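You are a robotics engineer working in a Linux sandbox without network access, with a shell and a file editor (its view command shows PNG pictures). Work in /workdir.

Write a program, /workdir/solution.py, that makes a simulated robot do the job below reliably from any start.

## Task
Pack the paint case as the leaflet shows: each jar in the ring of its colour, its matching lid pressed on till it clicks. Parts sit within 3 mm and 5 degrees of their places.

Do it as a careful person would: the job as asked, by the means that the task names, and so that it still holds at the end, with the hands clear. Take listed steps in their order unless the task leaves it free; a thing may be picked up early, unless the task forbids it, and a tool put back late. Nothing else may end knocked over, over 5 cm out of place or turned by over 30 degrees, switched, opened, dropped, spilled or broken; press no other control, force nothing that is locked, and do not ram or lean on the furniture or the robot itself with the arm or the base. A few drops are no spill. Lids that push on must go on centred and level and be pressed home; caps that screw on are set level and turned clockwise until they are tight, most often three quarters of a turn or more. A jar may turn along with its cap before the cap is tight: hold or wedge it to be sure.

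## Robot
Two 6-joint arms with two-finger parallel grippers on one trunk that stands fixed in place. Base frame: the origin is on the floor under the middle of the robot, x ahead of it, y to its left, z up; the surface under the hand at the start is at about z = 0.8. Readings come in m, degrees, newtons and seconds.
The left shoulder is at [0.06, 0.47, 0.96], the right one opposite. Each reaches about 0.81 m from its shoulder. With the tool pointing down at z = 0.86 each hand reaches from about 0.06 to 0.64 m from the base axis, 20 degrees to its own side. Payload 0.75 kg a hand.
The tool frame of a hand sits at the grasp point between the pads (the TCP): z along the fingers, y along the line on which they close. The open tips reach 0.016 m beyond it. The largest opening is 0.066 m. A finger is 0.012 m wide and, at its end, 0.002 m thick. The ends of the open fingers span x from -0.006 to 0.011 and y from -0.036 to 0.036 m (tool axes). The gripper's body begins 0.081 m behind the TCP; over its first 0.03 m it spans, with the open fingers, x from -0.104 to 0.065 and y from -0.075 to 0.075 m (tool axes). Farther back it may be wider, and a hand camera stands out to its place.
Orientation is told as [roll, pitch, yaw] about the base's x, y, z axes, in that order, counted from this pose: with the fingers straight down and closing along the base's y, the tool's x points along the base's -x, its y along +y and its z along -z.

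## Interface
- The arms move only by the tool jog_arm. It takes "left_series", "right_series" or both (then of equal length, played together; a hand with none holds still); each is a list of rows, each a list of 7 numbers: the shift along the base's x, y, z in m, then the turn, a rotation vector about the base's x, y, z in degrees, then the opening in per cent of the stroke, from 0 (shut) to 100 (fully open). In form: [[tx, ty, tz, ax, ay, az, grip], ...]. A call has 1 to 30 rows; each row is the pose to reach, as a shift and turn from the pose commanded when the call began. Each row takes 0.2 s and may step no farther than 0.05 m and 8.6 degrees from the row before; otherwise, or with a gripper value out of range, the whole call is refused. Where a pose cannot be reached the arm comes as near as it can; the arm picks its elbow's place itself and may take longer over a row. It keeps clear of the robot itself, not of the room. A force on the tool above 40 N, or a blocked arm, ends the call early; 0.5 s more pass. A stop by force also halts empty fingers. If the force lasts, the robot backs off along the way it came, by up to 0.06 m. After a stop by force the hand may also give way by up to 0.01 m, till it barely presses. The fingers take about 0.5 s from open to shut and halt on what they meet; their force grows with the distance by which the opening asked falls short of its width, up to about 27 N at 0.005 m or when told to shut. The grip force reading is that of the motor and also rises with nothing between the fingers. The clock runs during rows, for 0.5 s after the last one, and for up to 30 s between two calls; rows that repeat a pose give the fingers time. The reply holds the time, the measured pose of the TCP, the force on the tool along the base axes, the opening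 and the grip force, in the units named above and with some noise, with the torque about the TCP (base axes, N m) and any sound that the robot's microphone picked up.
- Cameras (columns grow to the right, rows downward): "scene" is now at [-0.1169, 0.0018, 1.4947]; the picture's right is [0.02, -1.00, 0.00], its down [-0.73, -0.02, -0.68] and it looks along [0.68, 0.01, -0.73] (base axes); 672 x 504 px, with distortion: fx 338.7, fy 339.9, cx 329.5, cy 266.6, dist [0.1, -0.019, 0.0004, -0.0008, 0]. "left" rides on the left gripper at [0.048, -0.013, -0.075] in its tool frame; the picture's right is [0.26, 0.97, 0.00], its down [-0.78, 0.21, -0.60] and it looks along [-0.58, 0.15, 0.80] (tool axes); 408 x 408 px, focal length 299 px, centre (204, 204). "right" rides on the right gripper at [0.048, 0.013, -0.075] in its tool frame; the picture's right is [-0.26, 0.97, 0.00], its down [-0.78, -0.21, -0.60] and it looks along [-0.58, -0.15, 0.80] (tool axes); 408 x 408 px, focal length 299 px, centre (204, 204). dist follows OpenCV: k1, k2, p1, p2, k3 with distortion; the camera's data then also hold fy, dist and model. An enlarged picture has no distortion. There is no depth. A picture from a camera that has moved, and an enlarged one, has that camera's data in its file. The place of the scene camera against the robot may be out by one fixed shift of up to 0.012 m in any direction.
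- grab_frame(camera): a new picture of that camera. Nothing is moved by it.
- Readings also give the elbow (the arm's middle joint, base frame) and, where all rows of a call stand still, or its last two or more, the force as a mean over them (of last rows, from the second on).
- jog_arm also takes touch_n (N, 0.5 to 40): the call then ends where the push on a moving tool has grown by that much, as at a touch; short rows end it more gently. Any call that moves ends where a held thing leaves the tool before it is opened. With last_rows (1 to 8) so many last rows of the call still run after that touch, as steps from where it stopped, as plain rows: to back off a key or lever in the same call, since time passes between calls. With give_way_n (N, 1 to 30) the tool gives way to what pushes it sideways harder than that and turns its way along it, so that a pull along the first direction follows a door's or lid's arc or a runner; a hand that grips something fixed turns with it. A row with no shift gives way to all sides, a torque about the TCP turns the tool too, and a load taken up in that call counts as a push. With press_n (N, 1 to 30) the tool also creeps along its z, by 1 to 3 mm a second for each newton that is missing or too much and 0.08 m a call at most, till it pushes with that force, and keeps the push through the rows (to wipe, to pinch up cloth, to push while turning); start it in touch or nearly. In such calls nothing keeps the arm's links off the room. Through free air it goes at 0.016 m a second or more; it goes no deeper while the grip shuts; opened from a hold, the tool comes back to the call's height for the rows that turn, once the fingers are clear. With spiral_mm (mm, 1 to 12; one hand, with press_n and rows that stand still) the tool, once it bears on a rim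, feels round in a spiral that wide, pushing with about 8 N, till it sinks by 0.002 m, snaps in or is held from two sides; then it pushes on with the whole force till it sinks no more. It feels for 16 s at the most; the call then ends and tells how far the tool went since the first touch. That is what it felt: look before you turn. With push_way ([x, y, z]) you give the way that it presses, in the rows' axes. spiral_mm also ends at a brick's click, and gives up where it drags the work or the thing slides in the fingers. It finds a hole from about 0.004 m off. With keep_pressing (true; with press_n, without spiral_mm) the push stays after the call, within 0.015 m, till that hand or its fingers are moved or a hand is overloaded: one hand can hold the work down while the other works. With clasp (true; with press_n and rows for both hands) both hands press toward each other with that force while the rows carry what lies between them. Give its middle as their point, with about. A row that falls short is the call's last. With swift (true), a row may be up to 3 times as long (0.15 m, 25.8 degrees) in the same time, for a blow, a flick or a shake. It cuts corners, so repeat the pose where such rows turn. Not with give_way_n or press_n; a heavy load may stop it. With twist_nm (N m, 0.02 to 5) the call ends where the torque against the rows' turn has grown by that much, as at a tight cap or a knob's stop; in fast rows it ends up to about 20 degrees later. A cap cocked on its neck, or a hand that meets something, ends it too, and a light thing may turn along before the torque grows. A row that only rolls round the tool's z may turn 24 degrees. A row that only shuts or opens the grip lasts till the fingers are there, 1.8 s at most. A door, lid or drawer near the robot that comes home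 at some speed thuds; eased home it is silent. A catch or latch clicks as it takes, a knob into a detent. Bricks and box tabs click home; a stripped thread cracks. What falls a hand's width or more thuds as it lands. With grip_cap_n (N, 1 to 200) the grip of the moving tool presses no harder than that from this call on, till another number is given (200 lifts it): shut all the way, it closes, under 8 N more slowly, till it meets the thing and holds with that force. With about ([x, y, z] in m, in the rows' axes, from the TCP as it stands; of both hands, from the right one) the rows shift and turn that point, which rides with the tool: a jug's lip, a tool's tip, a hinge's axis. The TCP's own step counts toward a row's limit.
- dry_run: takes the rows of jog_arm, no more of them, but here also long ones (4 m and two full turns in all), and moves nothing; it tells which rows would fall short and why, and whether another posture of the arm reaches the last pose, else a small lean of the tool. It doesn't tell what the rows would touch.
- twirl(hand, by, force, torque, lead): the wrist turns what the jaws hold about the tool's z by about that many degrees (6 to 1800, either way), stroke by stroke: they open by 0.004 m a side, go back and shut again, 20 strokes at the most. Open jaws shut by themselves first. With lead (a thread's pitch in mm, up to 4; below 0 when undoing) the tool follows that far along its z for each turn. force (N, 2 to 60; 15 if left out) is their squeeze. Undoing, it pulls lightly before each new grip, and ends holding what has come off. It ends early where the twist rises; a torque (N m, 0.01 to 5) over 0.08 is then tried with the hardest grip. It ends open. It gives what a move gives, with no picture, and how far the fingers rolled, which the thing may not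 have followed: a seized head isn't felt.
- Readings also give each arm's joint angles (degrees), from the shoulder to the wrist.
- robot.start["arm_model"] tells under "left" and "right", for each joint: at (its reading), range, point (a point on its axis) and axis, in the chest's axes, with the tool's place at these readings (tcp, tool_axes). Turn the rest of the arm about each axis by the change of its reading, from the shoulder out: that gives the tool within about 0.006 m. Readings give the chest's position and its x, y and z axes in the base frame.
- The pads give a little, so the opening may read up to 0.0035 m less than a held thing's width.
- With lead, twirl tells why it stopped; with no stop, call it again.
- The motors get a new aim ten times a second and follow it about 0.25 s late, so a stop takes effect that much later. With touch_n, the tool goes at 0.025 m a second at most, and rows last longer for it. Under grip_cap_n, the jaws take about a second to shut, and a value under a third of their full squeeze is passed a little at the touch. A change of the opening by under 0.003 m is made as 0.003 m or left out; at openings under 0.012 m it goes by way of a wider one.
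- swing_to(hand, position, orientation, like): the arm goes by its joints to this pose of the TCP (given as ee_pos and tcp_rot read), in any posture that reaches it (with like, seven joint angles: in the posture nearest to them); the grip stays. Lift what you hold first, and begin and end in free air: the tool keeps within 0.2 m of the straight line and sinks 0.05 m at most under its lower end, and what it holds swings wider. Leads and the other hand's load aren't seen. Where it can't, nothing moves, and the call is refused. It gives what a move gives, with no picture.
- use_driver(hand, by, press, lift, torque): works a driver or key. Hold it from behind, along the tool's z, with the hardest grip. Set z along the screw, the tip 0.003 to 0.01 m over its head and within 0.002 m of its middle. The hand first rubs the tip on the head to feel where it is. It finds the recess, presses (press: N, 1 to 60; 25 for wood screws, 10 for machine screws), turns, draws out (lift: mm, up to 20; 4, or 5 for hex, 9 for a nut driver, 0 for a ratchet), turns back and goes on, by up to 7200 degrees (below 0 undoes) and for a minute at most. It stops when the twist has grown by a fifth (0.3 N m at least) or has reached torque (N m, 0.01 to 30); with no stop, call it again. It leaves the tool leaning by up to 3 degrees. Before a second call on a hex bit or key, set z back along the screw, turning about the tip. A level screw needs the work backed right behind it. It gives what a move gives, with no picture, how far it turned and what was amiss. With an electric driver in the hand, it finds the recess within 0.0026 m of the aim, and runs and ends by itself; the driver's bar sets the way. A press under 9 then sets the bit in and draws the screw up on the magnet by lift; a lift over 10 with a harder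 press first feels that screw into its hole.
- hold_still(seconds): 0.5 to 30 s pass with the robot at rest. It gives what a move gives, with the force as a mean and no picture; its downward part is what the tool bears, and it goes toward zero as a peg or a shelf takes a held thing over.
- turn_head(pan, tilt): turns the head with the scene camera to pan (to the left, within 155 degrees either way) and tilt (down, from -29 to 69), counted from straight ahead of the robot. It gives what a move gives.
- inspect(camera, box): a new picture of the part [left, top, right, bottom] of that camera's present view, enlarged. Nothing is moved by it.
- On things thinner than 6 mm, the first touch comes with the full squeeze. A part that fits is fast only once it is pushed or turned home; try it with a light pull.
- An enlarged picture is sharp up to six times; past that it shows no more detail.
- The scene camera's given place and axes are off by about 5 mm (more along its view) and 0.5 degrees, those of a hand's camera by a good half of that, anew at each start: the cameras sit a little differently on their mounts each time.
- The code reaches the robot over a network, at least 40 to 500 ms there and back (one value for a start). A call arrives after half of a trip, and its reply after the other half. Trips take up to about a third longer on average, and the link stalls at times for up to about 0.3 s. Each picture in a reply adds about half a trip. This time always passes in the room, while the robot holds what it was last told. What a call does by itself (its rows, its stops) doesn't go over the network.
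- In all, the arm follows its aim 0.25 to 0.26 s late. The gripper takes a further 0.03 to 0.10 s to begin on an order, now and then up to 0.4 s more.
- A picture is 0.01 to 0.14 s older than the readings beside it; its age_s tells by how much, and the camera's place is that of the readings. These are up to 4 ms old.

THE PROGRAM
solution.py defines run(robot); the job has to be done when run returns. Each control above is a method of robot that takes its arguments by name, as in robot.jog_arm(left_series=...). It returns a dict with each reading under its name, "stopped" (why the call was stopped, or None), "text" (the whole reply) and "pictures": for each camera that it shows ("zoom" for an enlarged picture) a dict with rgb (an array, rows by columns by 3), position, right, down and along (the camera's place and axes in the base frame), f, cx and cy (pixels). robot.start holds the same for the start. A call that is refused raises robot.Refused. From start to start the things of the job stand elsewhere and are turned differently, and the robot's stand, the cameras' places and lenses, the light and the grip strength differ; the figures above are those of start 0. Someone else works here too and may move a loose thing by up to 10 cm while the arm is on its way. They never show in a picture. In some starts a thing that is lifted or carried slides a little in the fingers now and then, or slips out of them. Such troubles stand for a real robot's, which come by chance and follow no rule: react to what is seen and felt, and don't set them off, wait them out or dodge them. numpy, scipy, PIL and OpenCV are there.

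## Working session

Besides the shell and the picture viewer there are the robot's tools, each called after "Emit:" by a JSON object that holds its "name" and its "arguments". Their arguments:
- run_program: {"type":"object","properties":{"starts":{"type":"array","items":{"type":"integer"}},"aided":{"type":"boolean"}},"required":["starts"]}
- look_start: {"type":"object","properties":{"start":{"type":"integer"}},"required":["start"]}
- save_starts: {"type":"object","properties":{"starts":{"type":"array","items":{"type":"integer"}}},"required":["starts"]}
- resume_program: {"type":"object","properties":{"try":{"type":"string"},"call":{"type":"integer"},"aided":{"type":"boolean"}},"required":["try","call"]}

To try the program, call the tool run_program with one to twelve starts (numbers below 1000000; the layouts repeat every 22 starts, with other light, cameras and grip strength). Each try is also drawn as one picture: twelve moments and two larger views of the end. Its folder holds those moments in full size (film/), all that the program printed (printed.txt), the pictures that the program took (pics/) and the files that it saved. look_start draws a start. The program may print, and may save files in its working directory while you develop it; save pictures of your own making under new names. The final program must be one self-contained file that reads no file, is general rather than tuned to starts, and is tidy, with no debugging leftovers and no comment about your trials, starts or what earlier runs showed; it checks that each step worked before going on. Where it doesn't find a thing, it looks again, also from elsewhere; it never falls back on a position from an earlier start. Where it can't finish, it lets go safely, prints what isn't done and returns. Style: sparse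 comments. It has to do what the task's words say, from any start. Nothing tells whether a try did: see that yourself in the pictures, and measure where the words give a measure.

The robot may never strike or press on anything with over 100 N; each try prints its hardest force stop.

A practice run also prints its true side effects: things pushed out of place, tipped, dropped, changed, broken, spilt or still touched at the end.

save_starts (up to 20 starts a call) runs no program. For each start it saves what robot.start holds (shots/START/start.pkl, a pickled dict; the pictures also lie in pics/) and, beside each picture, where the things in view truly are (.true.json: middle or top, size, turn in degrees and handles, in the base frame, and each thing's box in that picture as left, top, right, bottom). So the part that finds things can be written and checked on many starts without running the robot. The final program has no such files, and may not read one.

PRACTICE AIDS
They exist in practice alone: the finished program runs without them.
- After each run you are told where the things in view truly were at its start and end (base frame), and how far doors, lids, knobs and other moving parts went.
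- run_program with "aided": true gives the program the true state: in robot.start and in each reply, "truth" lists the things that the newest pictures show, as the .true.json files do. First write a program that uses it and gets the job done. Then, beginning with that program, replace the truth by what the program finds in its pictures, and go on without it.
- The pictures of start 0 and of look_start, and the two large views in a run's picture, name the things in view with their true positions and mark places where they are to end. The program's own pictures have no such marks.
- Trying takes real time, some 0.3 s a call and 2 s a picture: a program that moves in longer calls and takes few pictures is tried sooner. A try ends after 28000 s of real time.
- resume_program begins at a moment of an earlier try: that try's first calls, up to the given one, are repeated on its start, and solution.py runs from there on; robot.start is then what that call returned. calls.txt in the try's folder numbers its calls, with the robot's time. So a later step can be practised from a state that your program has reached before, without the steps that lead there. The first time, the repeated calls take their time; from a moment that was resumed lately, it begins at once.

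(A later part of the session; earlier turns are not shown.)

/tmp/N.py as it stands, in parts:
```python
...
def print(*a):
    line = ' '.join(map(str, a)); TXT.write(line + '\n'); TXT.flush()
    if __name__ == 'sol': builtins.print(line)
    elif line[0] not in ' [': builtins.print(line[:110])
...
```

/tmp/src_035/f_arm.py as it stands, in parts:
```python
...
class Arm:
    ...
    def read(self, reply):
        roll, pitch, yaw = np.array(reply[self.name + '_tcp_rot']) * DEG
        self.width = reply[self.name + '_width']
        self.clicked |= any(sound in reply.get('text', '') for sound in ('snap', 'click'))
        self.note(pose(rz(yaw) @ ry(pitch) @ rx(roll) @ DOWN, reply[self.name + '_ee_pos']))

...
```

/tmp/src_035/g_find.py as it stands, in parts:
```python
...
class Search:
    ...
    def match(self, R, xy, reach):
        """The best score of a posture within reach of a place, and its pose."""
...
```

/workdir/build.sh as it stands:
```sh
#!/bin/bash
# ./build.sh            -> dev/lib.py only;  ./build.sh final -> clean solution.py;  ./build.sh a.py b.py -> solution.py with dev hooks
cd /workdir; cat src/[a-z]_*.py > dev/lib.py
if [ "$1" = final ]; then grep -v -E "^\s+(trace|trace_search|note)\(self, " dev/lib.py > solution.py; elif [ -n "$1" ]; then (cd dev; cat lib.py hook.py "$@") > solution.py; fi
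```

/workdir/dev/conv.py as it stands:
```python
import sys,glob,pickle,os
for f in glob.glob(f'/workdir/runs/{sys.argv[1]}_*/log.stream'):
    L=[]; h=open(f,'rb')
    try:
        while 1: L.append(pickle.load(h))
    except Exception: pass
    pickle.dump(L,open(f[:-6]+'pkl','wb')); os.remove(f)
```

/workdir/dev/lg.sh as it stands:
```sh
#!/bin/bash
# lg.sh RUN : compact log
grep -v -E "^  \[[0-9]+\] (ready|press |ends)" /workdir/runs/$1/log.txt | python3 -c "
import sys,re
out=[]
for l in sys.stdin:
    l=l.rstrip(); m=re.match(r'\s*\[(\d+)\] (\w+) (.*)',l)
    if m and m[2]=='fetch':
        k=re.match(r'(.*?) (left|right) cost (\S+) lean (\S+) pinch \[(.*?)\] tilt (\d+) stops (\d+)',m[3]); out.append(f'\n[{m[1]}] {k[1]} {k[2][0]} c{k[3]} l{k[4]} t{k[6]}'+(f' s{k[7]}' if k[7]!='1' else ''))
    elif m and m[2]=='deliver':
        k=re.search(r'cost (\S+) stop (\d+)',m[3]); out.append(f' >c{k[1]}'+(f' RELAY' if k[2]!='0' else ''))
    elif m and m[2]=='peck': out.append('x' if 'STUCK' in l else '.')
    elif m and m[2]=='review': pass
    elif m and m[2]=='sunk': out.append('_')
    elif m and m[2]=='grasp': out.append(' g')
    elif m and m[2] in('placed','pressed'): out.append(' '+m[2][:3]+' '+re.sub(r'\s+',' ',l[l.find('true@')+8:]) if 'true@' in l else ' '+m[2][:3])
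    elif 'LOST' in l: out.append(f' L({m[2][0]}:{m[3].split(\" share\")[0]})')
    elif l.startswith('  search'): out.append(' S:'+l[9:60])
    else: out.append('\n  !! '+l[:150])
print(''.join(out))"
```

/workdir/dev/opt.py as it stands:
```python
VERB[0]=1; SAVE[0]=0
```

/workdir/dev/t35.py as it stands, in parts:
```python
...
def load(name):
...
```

View /tmp/m.jpg

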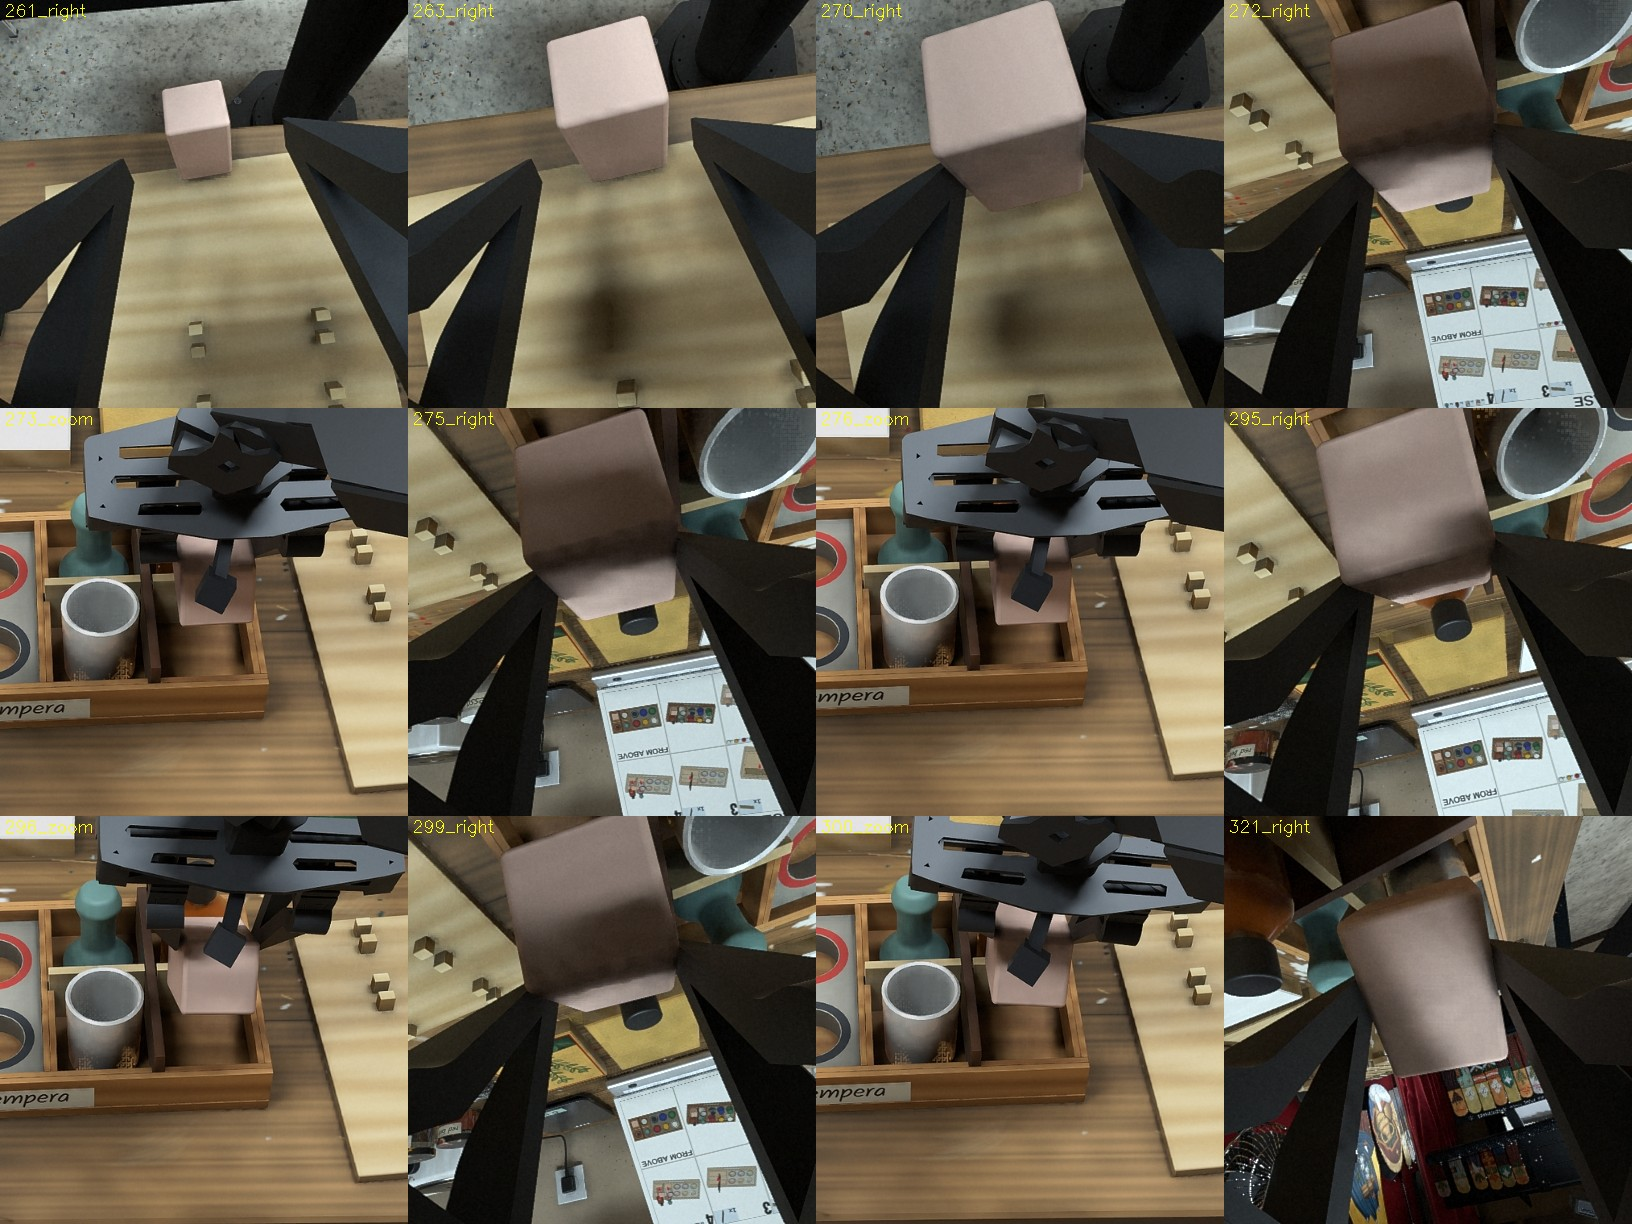

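```bash
cd /workdir; ./build.sh opt.py
```

```text
(no output)
```

Emit:
{"name": "run_program", "arguments": {"starts": [2005,2003], "aided": true}}

```text
start 2005: the program ran to its end; ended at 1094 s after 722 calls; force stops 0; side effects: none; picture: runs/036_start2005/film.png
truly, at the start (base frame, m): beech paint case middle [0.478, 0.053, 0.817], turned -88.0 degrees; white pigment jar middle [0.478, 0.424, 0.831], turned -141.0 degrees; yellow pigment jar middle [0.613, 0.362, 0.818], turned 93.0 degrees; red pigment jar middle [0.547, 0.54, 0.831], turned -70.0 degrees; green pigment jar middle [0.54, 0.29, 0.831], turned -90.0 degrees; blue pigment jar middle [0.473, 0.525, 0.831], turned -102.0 degrees; black pigment jar middle [0.613, 0.45, 0.818], turned -87.0 degrees; pale divider middle [0.494, -0.233, 0.828], turned -85.0 degrees; dark divider middle [0.544, -0.229, 0.828], turned -85.0 degrees; teal stone muller middle [0.526, -0.356, 0.844], turned -85.0 degrees; brown binder bottle middle [0.431, -0.158, 0.851], turned -37.0 degrees; white mixing cup middle [0.356, -0.365, 0.832], turned -43.0 degrees; pink brush soap middle [0.35, -0.271, 0.834], turned -83.0 degrees; white jar lid middle [0.384, 0.501, 0.814], turned 24.0 degrees; yellow jar lid middle [0.373, 0.373, 0.814], turned -93.0 degrees; red jar lid middle [0.441, 0.303, 0.814], turned -110.0 degrees
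truly, at the end (base frame, m): beech paint case middle [0.478, 0.053, 0.817], turned -88.0 degrees; white pigment jar middle [0.505, 0.175, 0.832], turned 172.0 degrees; yellow pigment jar middle [0.507, 0.117, 0.832], turned 45.0 degrees; red pigment jar middle [0.509, 0.059, 0.832], turned -127.0 degrees; green pigment jar middle [0.441, 0.173, 0.832], turned -118.0 degrees; blue pigment jar middle [0.443, 0.114, 0.832], turned -149.0 degrees; black pigment jar middle [0.446, 0.056, 0.832], turned -9.0 degrees; pale divider middle [0.482, -0.04, 0.829], turned -88.0 degrees; dark divider middle [0.482, -0.039, 0.829], turned -178.0 degrees; teal stone muller middle [0.515, -0.008, 0.845], turned -22.0 degrees; brown binder bottle middle [0.516, -0.07, 0.852], turned -35.0 degrees; white mixing cup middle [0.444, -0.01, 0.837], turned -141.0 degrees; pink brush soap middle [0.448, -0.072, 0.838], turned 2.0 degrees; white jar lid middle [0.505, 0.175, 0.852], turned -13.0 degrees; yellow jar lid middle [0.507, 0.117, 0.852], turned -140.0 degrees; red jar lid middle [0.509, 0.059, 0.852], turned -56.0 degrees
the bottle is caught on the way down
The case is packed.
END calls 722 t=1722 clock=1094 276700

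start 2003: the program ran to its end; ended at 1441 s after 448 calls; force stops 0; side effects: none; picture: runs/036_start2003/film.png
truly, at the start (base frame, m): beech paint case middle [0.421, 0.057, 0.817], turned -94.0 degrees; white pigment jar middle [0.411, 0.435, 0.831], turned -87.0 degrees; yellow pigment jar middle [0.503, 0.333, 0.831], turned -81.0 degrees; red pigment jar middle [0.506, 0.522, 0.831], turned -4.0 degrees; green pigment jar middle [0.54, 0.268, 0.827], turned 81.0 degrees; blue pigment jar middle [0.407, 0.507, 0.831], turned -87.0 degrees; black pigment jar middle [0.475, 0.418, 0.831], turned 8.0 degrees; pale divider middle [0.45, -0.225, 0.828], turned -90.0 degrees; dark divider middle [0.5, -0.225, 0.828], turned -90.0 degrees; teal stone muller middle [0.509, -0.402, 0.84], turned -107.0 degrees; brown binder bottle middle [0.328, -0.218, 0.851], turned -86.0 degrees; white mixing cup middle [0.351, -0.356, 0.836], turned 56.0 degrees; pink brush soap middle [0.385, -0.243, 0.837], turned 1.0 degrees; white jar lid middle [0.316, 0.504, 0.814], turned 3.0 degrees; yellow jar lid middle [0.345, 0.359, 0.814], turned -87.0 degrees; red jar lid middle [0.418, 0.291, 0.814], turned -87.0 degrees
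truly, at the end (base frame, m): beech paint case middle [0.421, 0.057, 0.817], turned -94.0 degrees; white pigment jar middle [0.411, 0.435, 0.831], turned -87.0 degrees; yellow pigment jar middle [0.503, 0.333, 0.831], turned -81.0 degrees; red pigment jar middle [0.506, 0.522, 0.831], turned -4.0 degrees; green pigment jar middle [0.54, 0.268, 0.827], turned 81.0 degrees; blue pigment jar middle [0.407, 0.507, 0.831], turned -87.0 degrees; black pigment jar middle [0.475, 0.418, 0.831], turned 8.0 degrees; pale divider middle [0.414, -0.036, 0.829], turned -94.0 degrees; dark divider middle [0.555, -0.202, 0.803], turned -89.0 degrees; teal stone muller middle [0.509, -0.402, 0.84], turned -108.0 degrees; brown binder bottle middle [0.328, -0.218, 0.851], turned -86.0 degrees; white mixing cup middle [0.351, -0.356, 0.836], turned 56.0 degrees; pink brush soap middle [0.385, -0.243, 0.837], turned 1.0 degrees; white jar lid middle [0.316, 0.504, 0.814], turned 3.0 degrees; yellow jar lid middle [0.345, 0.359, 0.814], turned -87.0 degrees; red jar lid middle [0.418, 0.291, 0.814], turned -87.0 degrees
the right arm was stopped: stopped in row 7 (right hand): the held thing left the tool; the commanded pose is 
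the fingers found no dark divider
the fingers found no dark divider
the dark divider was not found
the fingers found no dark divider
the dark divider is not where it was
the dark divider was not found
the dark divider was not found
the dark divider was not found
the dark divider is not where it was
the dark divider is not where it was
the dark divider was not found
the dark divider is not where it was
Not done: dark divider, muller, bottle, cup, soap, white jar, yellow jar, red jar, green jar, blue jar, black 
END calls 448 t=2026 clock=1410 253940
```

```bash
cd /workdir; python3 dev/conv.py 036; python3 - <<'EOF'
import glob,re,collections
n=0; out=[]
for f in sorted(glob.glob('/workdir/runs/0[123]*/log.txt')):
    L=open(f).read().split('\n'); cur=None; k=0; n+=1; lifts=0
    for l in L:
        m=re.match(r'\[(\d+)\] fetch (.*?) (left|right)',l)
        if m: cur=m[2]; lifts+=1; phase='lift'
        if ' deliver ' in l: phase='carry'
        if ' ready ' in l: phase='in'
        if 'left the tool' in l: out.append(f"{f.split('/')[3].replace('_start',':')} {cur}#{lifts} {phase}")
print(n,len(out)); print('; '.join(out))
EOF
dev/lg.sh 036_start2003 | cut -c1-260 | head -12; grep -E "bottle" runs/036_start2005/log.txt | cut -c1-170 | head -24
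```

```text
84 43
019:1 green jar#14 lift; 021:4 white jar#14 carry; 022:3 yellow jar#12 carry; 022:3 yellow jar#13 carry; 022:3 black jar#16 lift; 022:4 black jar#12 carry; 023:12 black jar#12 lift; 023:12 green jar#15 carry; 023:17 pale divider#1 carry; 023:17 soap#8 carry; 024:12 bottle#5 lift; 024:12 red jar#9 carry; 024:14 muller#3 carry; 024:5 cup#5 lift; 025:21 pale divider#11 lift; 026:308 red jar#9 lift; 026:310 black jar#13 carry; 026:315 muller#3 lift; 026:315 cup#6 lift; 026:315 white jar#10 lift; 027:319 cup#6 carry; 027:325 red jar#8 carry; 027:325 green jar#15 carry; 032:441 blue jar#12 lift; 033:563 muller#3 carry; 033:563 muller#4 lift; 033:563 muller#5 lift; 033:563 muller#6 lift; 033:563 muller#7 lift; 033:563 muller#8 lift; 033:563 soap#11 lift; 033:563 muller#27 lift; 033:563 muller#28 lift; 033:563 muller#29 lift; 033:563 muller#30 lift; 033:563 muller#31 lift; 033:563 muller#32 lift; 033:563 muller#33 lift; 033:563 muller#34 lift; 034:551 red jar#13 lift; 034:556 white jar#13 carry; 034:558 dark divider#2 lift; 036:2003 dark divider#2 carry
 S:s soap [(0.45, 3, (392, -248)), (0.4, 25, (374, -11 S:r muller [(0.75, 16, (509, -398)), (0.75, 16, (509, S:l green jar [(0.64, 16, (536, 271)), (0.64, 16, (53
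[27] pale divider r c0.1 l0 t0 g >c0.0._ pla [ 0.26 -0.5 0. ] tilt 0
[55] dark divider r c0.1 l0 t1 g >c0.0
  !! the right arm was stopped: stopped in row 7 (right hand): the held thing left the tool; the commanded pose is now the measured one S:s dark divider [(0.33, 1, (530, -226)), (0.33, 1, ( S:s dark divider [(0.33, 1, (530, -226)), (0.33, 1, ( S:r dark divider
[78] dark divider r c0.1 l0 t4 g
  !! the fingers found no dark divider S:s dark divider [(0.36, 1, (538, -202)), (0.25, 1, ( S:s dark divider [(0.36, 1, (538, -202)), (0.36, 1, ( S:r dark divider [(0.41, 5, (547, -196)), (0.32, 3, ( S:r dark divider [(0.45, 3, (546, -199)), (0.4, 1, (5
[101] dark divider r c0.7 l16 t5 g
  !! the fingers found no dark divider S:s dark divider [(0.51, 0, (540, -129)), (0.38, 0, ( S:r dark divider [(0.38, 4, (538, -133)), (0.34, 4, ( S:r dark divider [(0.38, 2, (532, -195)), (0.37, 2, ( S:r dark divider [(0.28, 1, (537, -206)), (0.28, 1, ( S:r d
  !! the dark divider was not found S:s dark divider [(0.41, 1, (541, -129)), (0.41, 1, ( S:s dark divider [(0.41, 1, (541, -129)), (0.41, 1, ( S:r dark divider [(0.35, 5, (539, -206)), (0.35, 4, ( S:r dark divider [(0.38, 0, (539, -205)), (0.37, 0, ( S:r dark
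[168] dark divider r c1.3 l0 t4 g
  !! the fingers found no dark divider S:s dark divider [(0.39, 1, (538, -202)), (0.19, 0, ( S:s dark divider [(0.39, 1, (538, -202)), (0.39, 1, ( S:r dark divider [(0.39, 1, (545, -206)), (0.38, 4, ( S:r dark divider [(0.33, 2, (544, -200)), (0.33, 2, ( S:r d
[194] dark divider r c1.5 l0 t2 L(r:dark divider)
[159] fetch bottle right cost 0.7 lean 16 pinch [ 0.  0. 76.] tilt 1 stops 1 t=423 clock=265
  [166] grasp bottle [-0.8  -0.27  0.94  0.04 -0.08 -0.17] lean 16 z 0.8083
  [169] deliver bottle cost 0.4 stop 0 w 21.0 
  [176] ready bottle [-0.33 -1.11 41.17 -0.09 -0.09  0.  ] lean 16
  [177] peck bottle 40 ok [ 0.23 -1.03 33.29 -0.08 -0.08  0.  ]
the bottle is caught on the way down
  [180] deliver bottle cost 0.4 stop 0 w 21.0 
  [187] ready bottle [-1.15  0.13 45.41  0.22  0.16  0.  ] lean 17
  [188] peck bottle 40 ok [ 0.21  0.09 34.81  0.09  0.04  0.  ]
  [192] sunk bottle [ 0.33 -1.1   1.26 -0.23 -0.15  0.  ] true@192 [ 0.3  -0.32 -0.1 ] tilt 1
  [195] placed bottle [-0.01 -1.78  0.    0.02  0.17  0.  ] true@195 [ 0.26 -1.32 -0.1 ] tilt 0
  [252] review bottle [ 0.75 -1.87  0.03 -0.06  0.08  0.  ] true@252 [ 0.26 -1.32 -0.1 ] tilt 0
[252] fetch bottle right cost 0.7 lean 24 pinch [ 0.  0. 76.] tilt 0 stops 1 t=642 clock=412
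  [259] grasp bottle [ 0.49 -0.78  0.6   0.01 -0.05  0.04] lean 24 z 0.8088
  [262] deliver bottle cost 0.3 stop 0 w 21.0 
  [269] ready bottle [-1.63  0.35 50.37  0.42  0.45  0.  ] lean 25
  [271] peck bottle 40 ok [-0.49 -0.13 37.04  0.09 -0.04  0.  ]
  [276] sunk bottle [-0.46  1.28  0.45  0.32  0.31  0.  ] true@276 [ 0.33  0.68 -0.1 ] tilt 0
  [279] sunk bottle [-0.27 -1.04  0.11 -0.06  0.19  0.  ] true@279 [ 0.3  -0.32 -0.1 ] tilt 0
  [282] placed bottle [-0.08 -1.41 -0.02 -0.11  0.29  0.  ] true@282 [ 0.26 -1.32 -0.1 ] tilt 0
  [722] review bottle [ 0.86 -2.31  0.41 -0.34  0.12  0.  ] true@722 [ 0.26 -1.32 -0.1 ] tilt 0
```

```bash
cd /workdir; python3 - <<'EOF'
import pickle,numpy as np
np.set_printoptions(precision=1,suppress=True,linewidth=200)
L=pickle.load(open('runs/036_start2005/log.pkl','rb'))
for n in range(173,193):
    name,k,r=L[n]
    if name=='jog_arm':
        rows=np.array(k['right_series']); t=[x for x in r.get('truth',[]) if 'bottle' in x['name']]
        print(n,len(rows),rows[-1,:3]*1e3,np.array(r['right_ee_pos'])*1e3,r['right_wrist_force'],r['right_joint angles'] if 'right_joint angles' in r else '', (np.array(t[0]['centre'])*1e3,t[0]['tilt']) if t else '')
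EOF
```

```text
173 7 [ -2.5  -2.1 -12.6] [516.5 -65.  940.6] [10.9, 11.2, 2.0] [42.7, 44.9, 0.0, 44.9, -3.6, 73.8, -3.4] (array([516., -69., 897.]), 0)
176 7 [ 1.1 -0.6 -2.8] [517.3 -65.4 936.4] [9.0, 7.1, 0.9] [42.6, 44.8, 0.0, 45.7, -3.5, 73.0, -3.5] (array([517., -69., 893.]), 0)
177 3 [ 0.4 -0.4 -7.9] [517.3 -65.9 928.5] [12.3, 10.6, 2.2] [42.6, 44.8, 0.0, 47.4, -3.5, 71.4, -3.5] (array([517., -70., 885.]), 0)
178 7 [ -0.6  -0.  -17.8] [516.1 -66.5 911.6] [10.0, 10.6, 0.4] [42.6, 44.7, 0.0, 50.7, -3.5, 68.1, -3.5] (array([516., -71., 868.]), 0)
179 6 [  2.2   0.1 -13.4] [518.6 -65.  908.6] [0.4, 1.0, 4.4] [42.5, 44.8, 0.0, 51.4, -3.5, 66.4, -4.0] (array([520., -69., 865.]), 1)
180 9 [ 1.   0.1 46.9] [519.7 -66.  949.9] [-18.2, -15.9, -6.4] [42.5, 45.2, 0.0, 42.5, -3.7, 75.7, -3.9] (array([519., -70., 906.]), 0)
181 8 [-2.5 -0.   7. ] [518.8 -67.  939.4] [22.4, 21.5, 1.4] [42.5, 45.9, 0.0, 43.0, -3.8, 75.5, -3.4] (array([518., -71., 896.]), 1)
184 7 [ -0.1  -0.4 -17.8] [517.8 -66.5 935.6] [10.1, 9.4, 1.7] [42.5, 44.9, 0.0, 45.9, -3.6, 72.9, -3.2] (array([518., -70., 892.]), 0)
187 7 [0.3 0.7 0.7] [518.  -64.7 939.9] [6.5, 6.2, 2.1] [42.6, 44.9, 0.0, 45.1, -3.5, 73.2, -3.5] (array([518., -68., 896.]), 1)
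188 4 [ -0.1  -0.7 -10.7] [518.1 -65.8 929.3] [5.6, 5.7, 3.4] [42.5, 44.8, 0.0, 47.2, -3.5, 71.4, -3.5] (array([518., -70., 886.]), 0)
189 7 [ -0.5   0.  -15.7] [517.8 -66.1 918.3] [0.5, -0.5, 1.8] [42.4, 44.9, 0.0, 49.1, -3.1, 69.4, -4.2] (array([518., -70., 875.]), 1)
190 6 [ -0.4   0.9 -13.8] [518.7 -67.7 905. ] [1.6, 1.5, 3.7] [42.4, 44.9, 0.0, 51.7, -3.8, 66.6, -3.4] (array([519., -72., 861.]), 1)
191 4 [-1.6  3.1 -7.4] [516.1 -65.9 895.4] [-10.8, -9.6, 0.4] [42.6, 45.8, 0.0, 51.7, -3.5, 66.5, -3.5] (array([516., -70., 852.]), 0)
192 2 [-0.2 -0.1 -3.2] [517.  -65.4 895.7] [-7.4, -6.2, 4.9] [42.6, 45.8, 0.0, 51.7, -3.5, 66.2, -3.5] (array([517., -70., 852.]), 1)
```

```bash
cd /workdir; grep -n -B1 -A3 "left the tool" runs/025_start21/log.txt | cut -c1-150; python3 - <<'EOF'
import pickle,numpy as np,cv2
ims=[]
for run,name in (('036_start2003','dark divider'),('025_start21','pale divider'),('034_start558','dark divider'),('023_start17','pale divider')):
    try: L=pickle.load(open(f'runs/{run}/log.pkl','rb'))
    except Exception as e: print(run,e); continue
    n0=next(i for i,(a,k,r) in enumerate(L) if 'left the tool' in (r.get('stopped') or ''))
    got=0
    for n in range(n0,len(L)):
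        a,k,r=L[n]; t=[x for x in r.get('truth',[]) if x['name']==name]
        if a=='grab_frame' and t and got<3:
            p=list(r['pictures'].values())[0]; im=p['rgb'][...,::-1].copy(); cv2.putText(im,f'{run} {n}',(4,16),0,.5,(0,255,255),1); ims.append(im); got+=1
            if got==1: print(run,n0,n,{k:v for k,v in t[0].items() if k in('centre','tilt','yaw','size')})
    del L
while len(ims)%3: ims.append(ims[0]*0)
cv2.imwrite('/tmp/m.jpg',np.vstack([np.hstack(ims[i:i+3]) for i in range(0,len(ims),3)]))
EOF
sed -n 1,60p src/b_shapes.py
```

```text
49-  [274] grasp pale divider [-5.43  6.29  1.81  0.37 -0.22  0.87] lean 45 z 0.8084
50:the right arm was stopped: stopped in row 6 (right hand): the held thing left the tool; the commanded pose is now the measured one
51-   [286] scene case share 0.18 paint 0.37 d [-0.68  0.2  -0.01] [-0.  -0.   0.1] mah 0.8 LOST [28.19 41.83 60.53  0.06  0.15  0.47  0.3   0.54  0.5
52-  search s pale divider [(0.59, 2, (604, -15)), (0.57, 2, (613, -15)), (0.56, 2, (610, -15))]
53-  search r pale divider [(0.06, 77, (612, -96)), (0.06, 71, (608, -90)), (0.05, 116, (600, -132))]
036_start2003 66 78 {'centre': [0.538, -0.227, 0.808], 'size': [0.141, 0.006, 0.04], 'yaw': -89.0, 'tilt': 103}
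025_start21 178 191 {'centre': [0.366, -0.227, 0.83], 'size': [0.125, 0.006, 0.04], 'yaw': -83.0, 'tilt': 45}
034_start558 58 70 {'centre': [0.439, -0.265, 0.828], 'size': [0.141, 0.006, 0.04], 'yaw': -86.0, 'tilt': 0}
023_start17 40 51 {'centre': [0.4, -0.273, 0.828], 'size': [0.125, 0.006, 0.04], 'yaw': -98.0, 'tilt': 9}


# ---------------------------------------------------------------- colours and shapes

# hue (middle and half width, degrees), saturation and value ranges
PAINTS = {
    'red': (2, 11, .45, 1.2, .14, 1.2), 'yellow': (44, 8, .58, 1.2, .22, 1.2),
    'lemon': (51, 13, .42, 1.2, .30, 1.2), 'green': (132, 28, .32, 1.2, .10, 1.2),
    'blue': (229, 18, .30, 1.2, .12, 1.2), 'white': (0, 200, -1, .20, .37, 1.2),
    'black': (0, 200, -1, .48, -1, .32), 'jet': (0, 200, -1, .48, -1, .32),
    'neck': (0, 200, -1, .22, .26, 1.2), 'grey': (0, 200, -1, .24, .16, .80),
    'teal': (145, 45, .14, .62, .12, 1.2), 'pink': (14, 14, .12, .48, .18, 1.2),
    'amber': (22, 7, .65, 1.2, .15, 1.2), 'walnut': (17, 13, .16, .76, .07, .40),
    'birch': (38, 6, .30, .62, .22, 1.2), 'beech': (28, 7, .46, .88, .13, 1.2),
    'china': (0, 200, -1, .34, .22, 1.2), 'pine': (160, 40, .15, .70, .04, .30),
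    'wood': (34, 13, .22, .70, .30, 1.2), 'lit birch': (42, 10, .22, .44, .20, 1.2),
    'any': (0, 200, -1, 2, -1, 2),
}
PAINT = {name: i for i, name in enumerate(PAINTS)}
PAINT_TABLE = np.array(list(PAINTS.values()), np.float32)
OUTSIDE = -1
GREY = np.array([.57, .56, .52])


def likeness(hsv, paint):
    """How well colours fit a paint, from 0 to 1."""
    hue, width, s0, s1, v0, v1 = np.moveaxis(PAINT_TABLE[paint], -1, 0)
    h, s, v = np.moveaxis(hsv, -1, 0)
    off = np.abs((h - hue + 180) % 360 - 180)
    # In glare, a yellow lid turns pale and a black one grey.
    if np.any(glare := paint == PAINT['lemon']):
        s = s + .14 * glare * ramp(h, 42, 47)
    fits = (ramp(off, width + 5, width - 1) * ramp(s, s0 - .10, s0 + .02) * ramp(s, s1 + .10, s1 - .02)
            * ramp(v, v0 - .08, v0 + .02) * ramp(v, v1 + .10, v1 - .02))
    if np.any(glare := paint == PAINT['jet']):
        fits = np.maximum(fits, glare * ramp(s, .3, .2) * ramp(v, .72, .6) * np.where(abs(h - 210) < 50, .8, .4))
    return fits


class Shape:
    """A rigid shape, held as samples of its edges and its skin and as solids that hide things."""

    def __init__(self, pitch=2 * MM, rounding=0.0):
        self.pitch, self.rounding = pitch, rounding
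        self.creases, self.patches, self.cones, self.blocks, self.hulls, self.turned = [], [], [], [], [], []

    def add_edge(self, P, along, n1, n2, d1, d2, paint1, paint2, weight):
        cols = [np.broadcast_to(v, P.shape) for v in (P, along, n1, n2, d1, d2)]
        self.creases.append(np.hstack(cols + [np.tile([PAINT[paint1], PAINT[paint2], weight], (len(P), 1))]))

    def add_skin(self, P, normal, paint, weight=1):
        self.patches.append(np.hstack([P, np.broadcast_to(normal, P.shape),
                                       np.tile([PAINT[paint], weight], (len(P), 1))]))

    def steps(self, length, pitch=None):
        n = max(1, int(round(length / (pitch or self.pitch))))
        return ((np.arange(n) + .5) / n)[:, None]

    def line(self, a, b, n1, n2, paint1, paint2=None, weight=1, convex=True):
        a, b, n1, n2 = (np.array(v, float) for v in (a, b, n1, n2))
```

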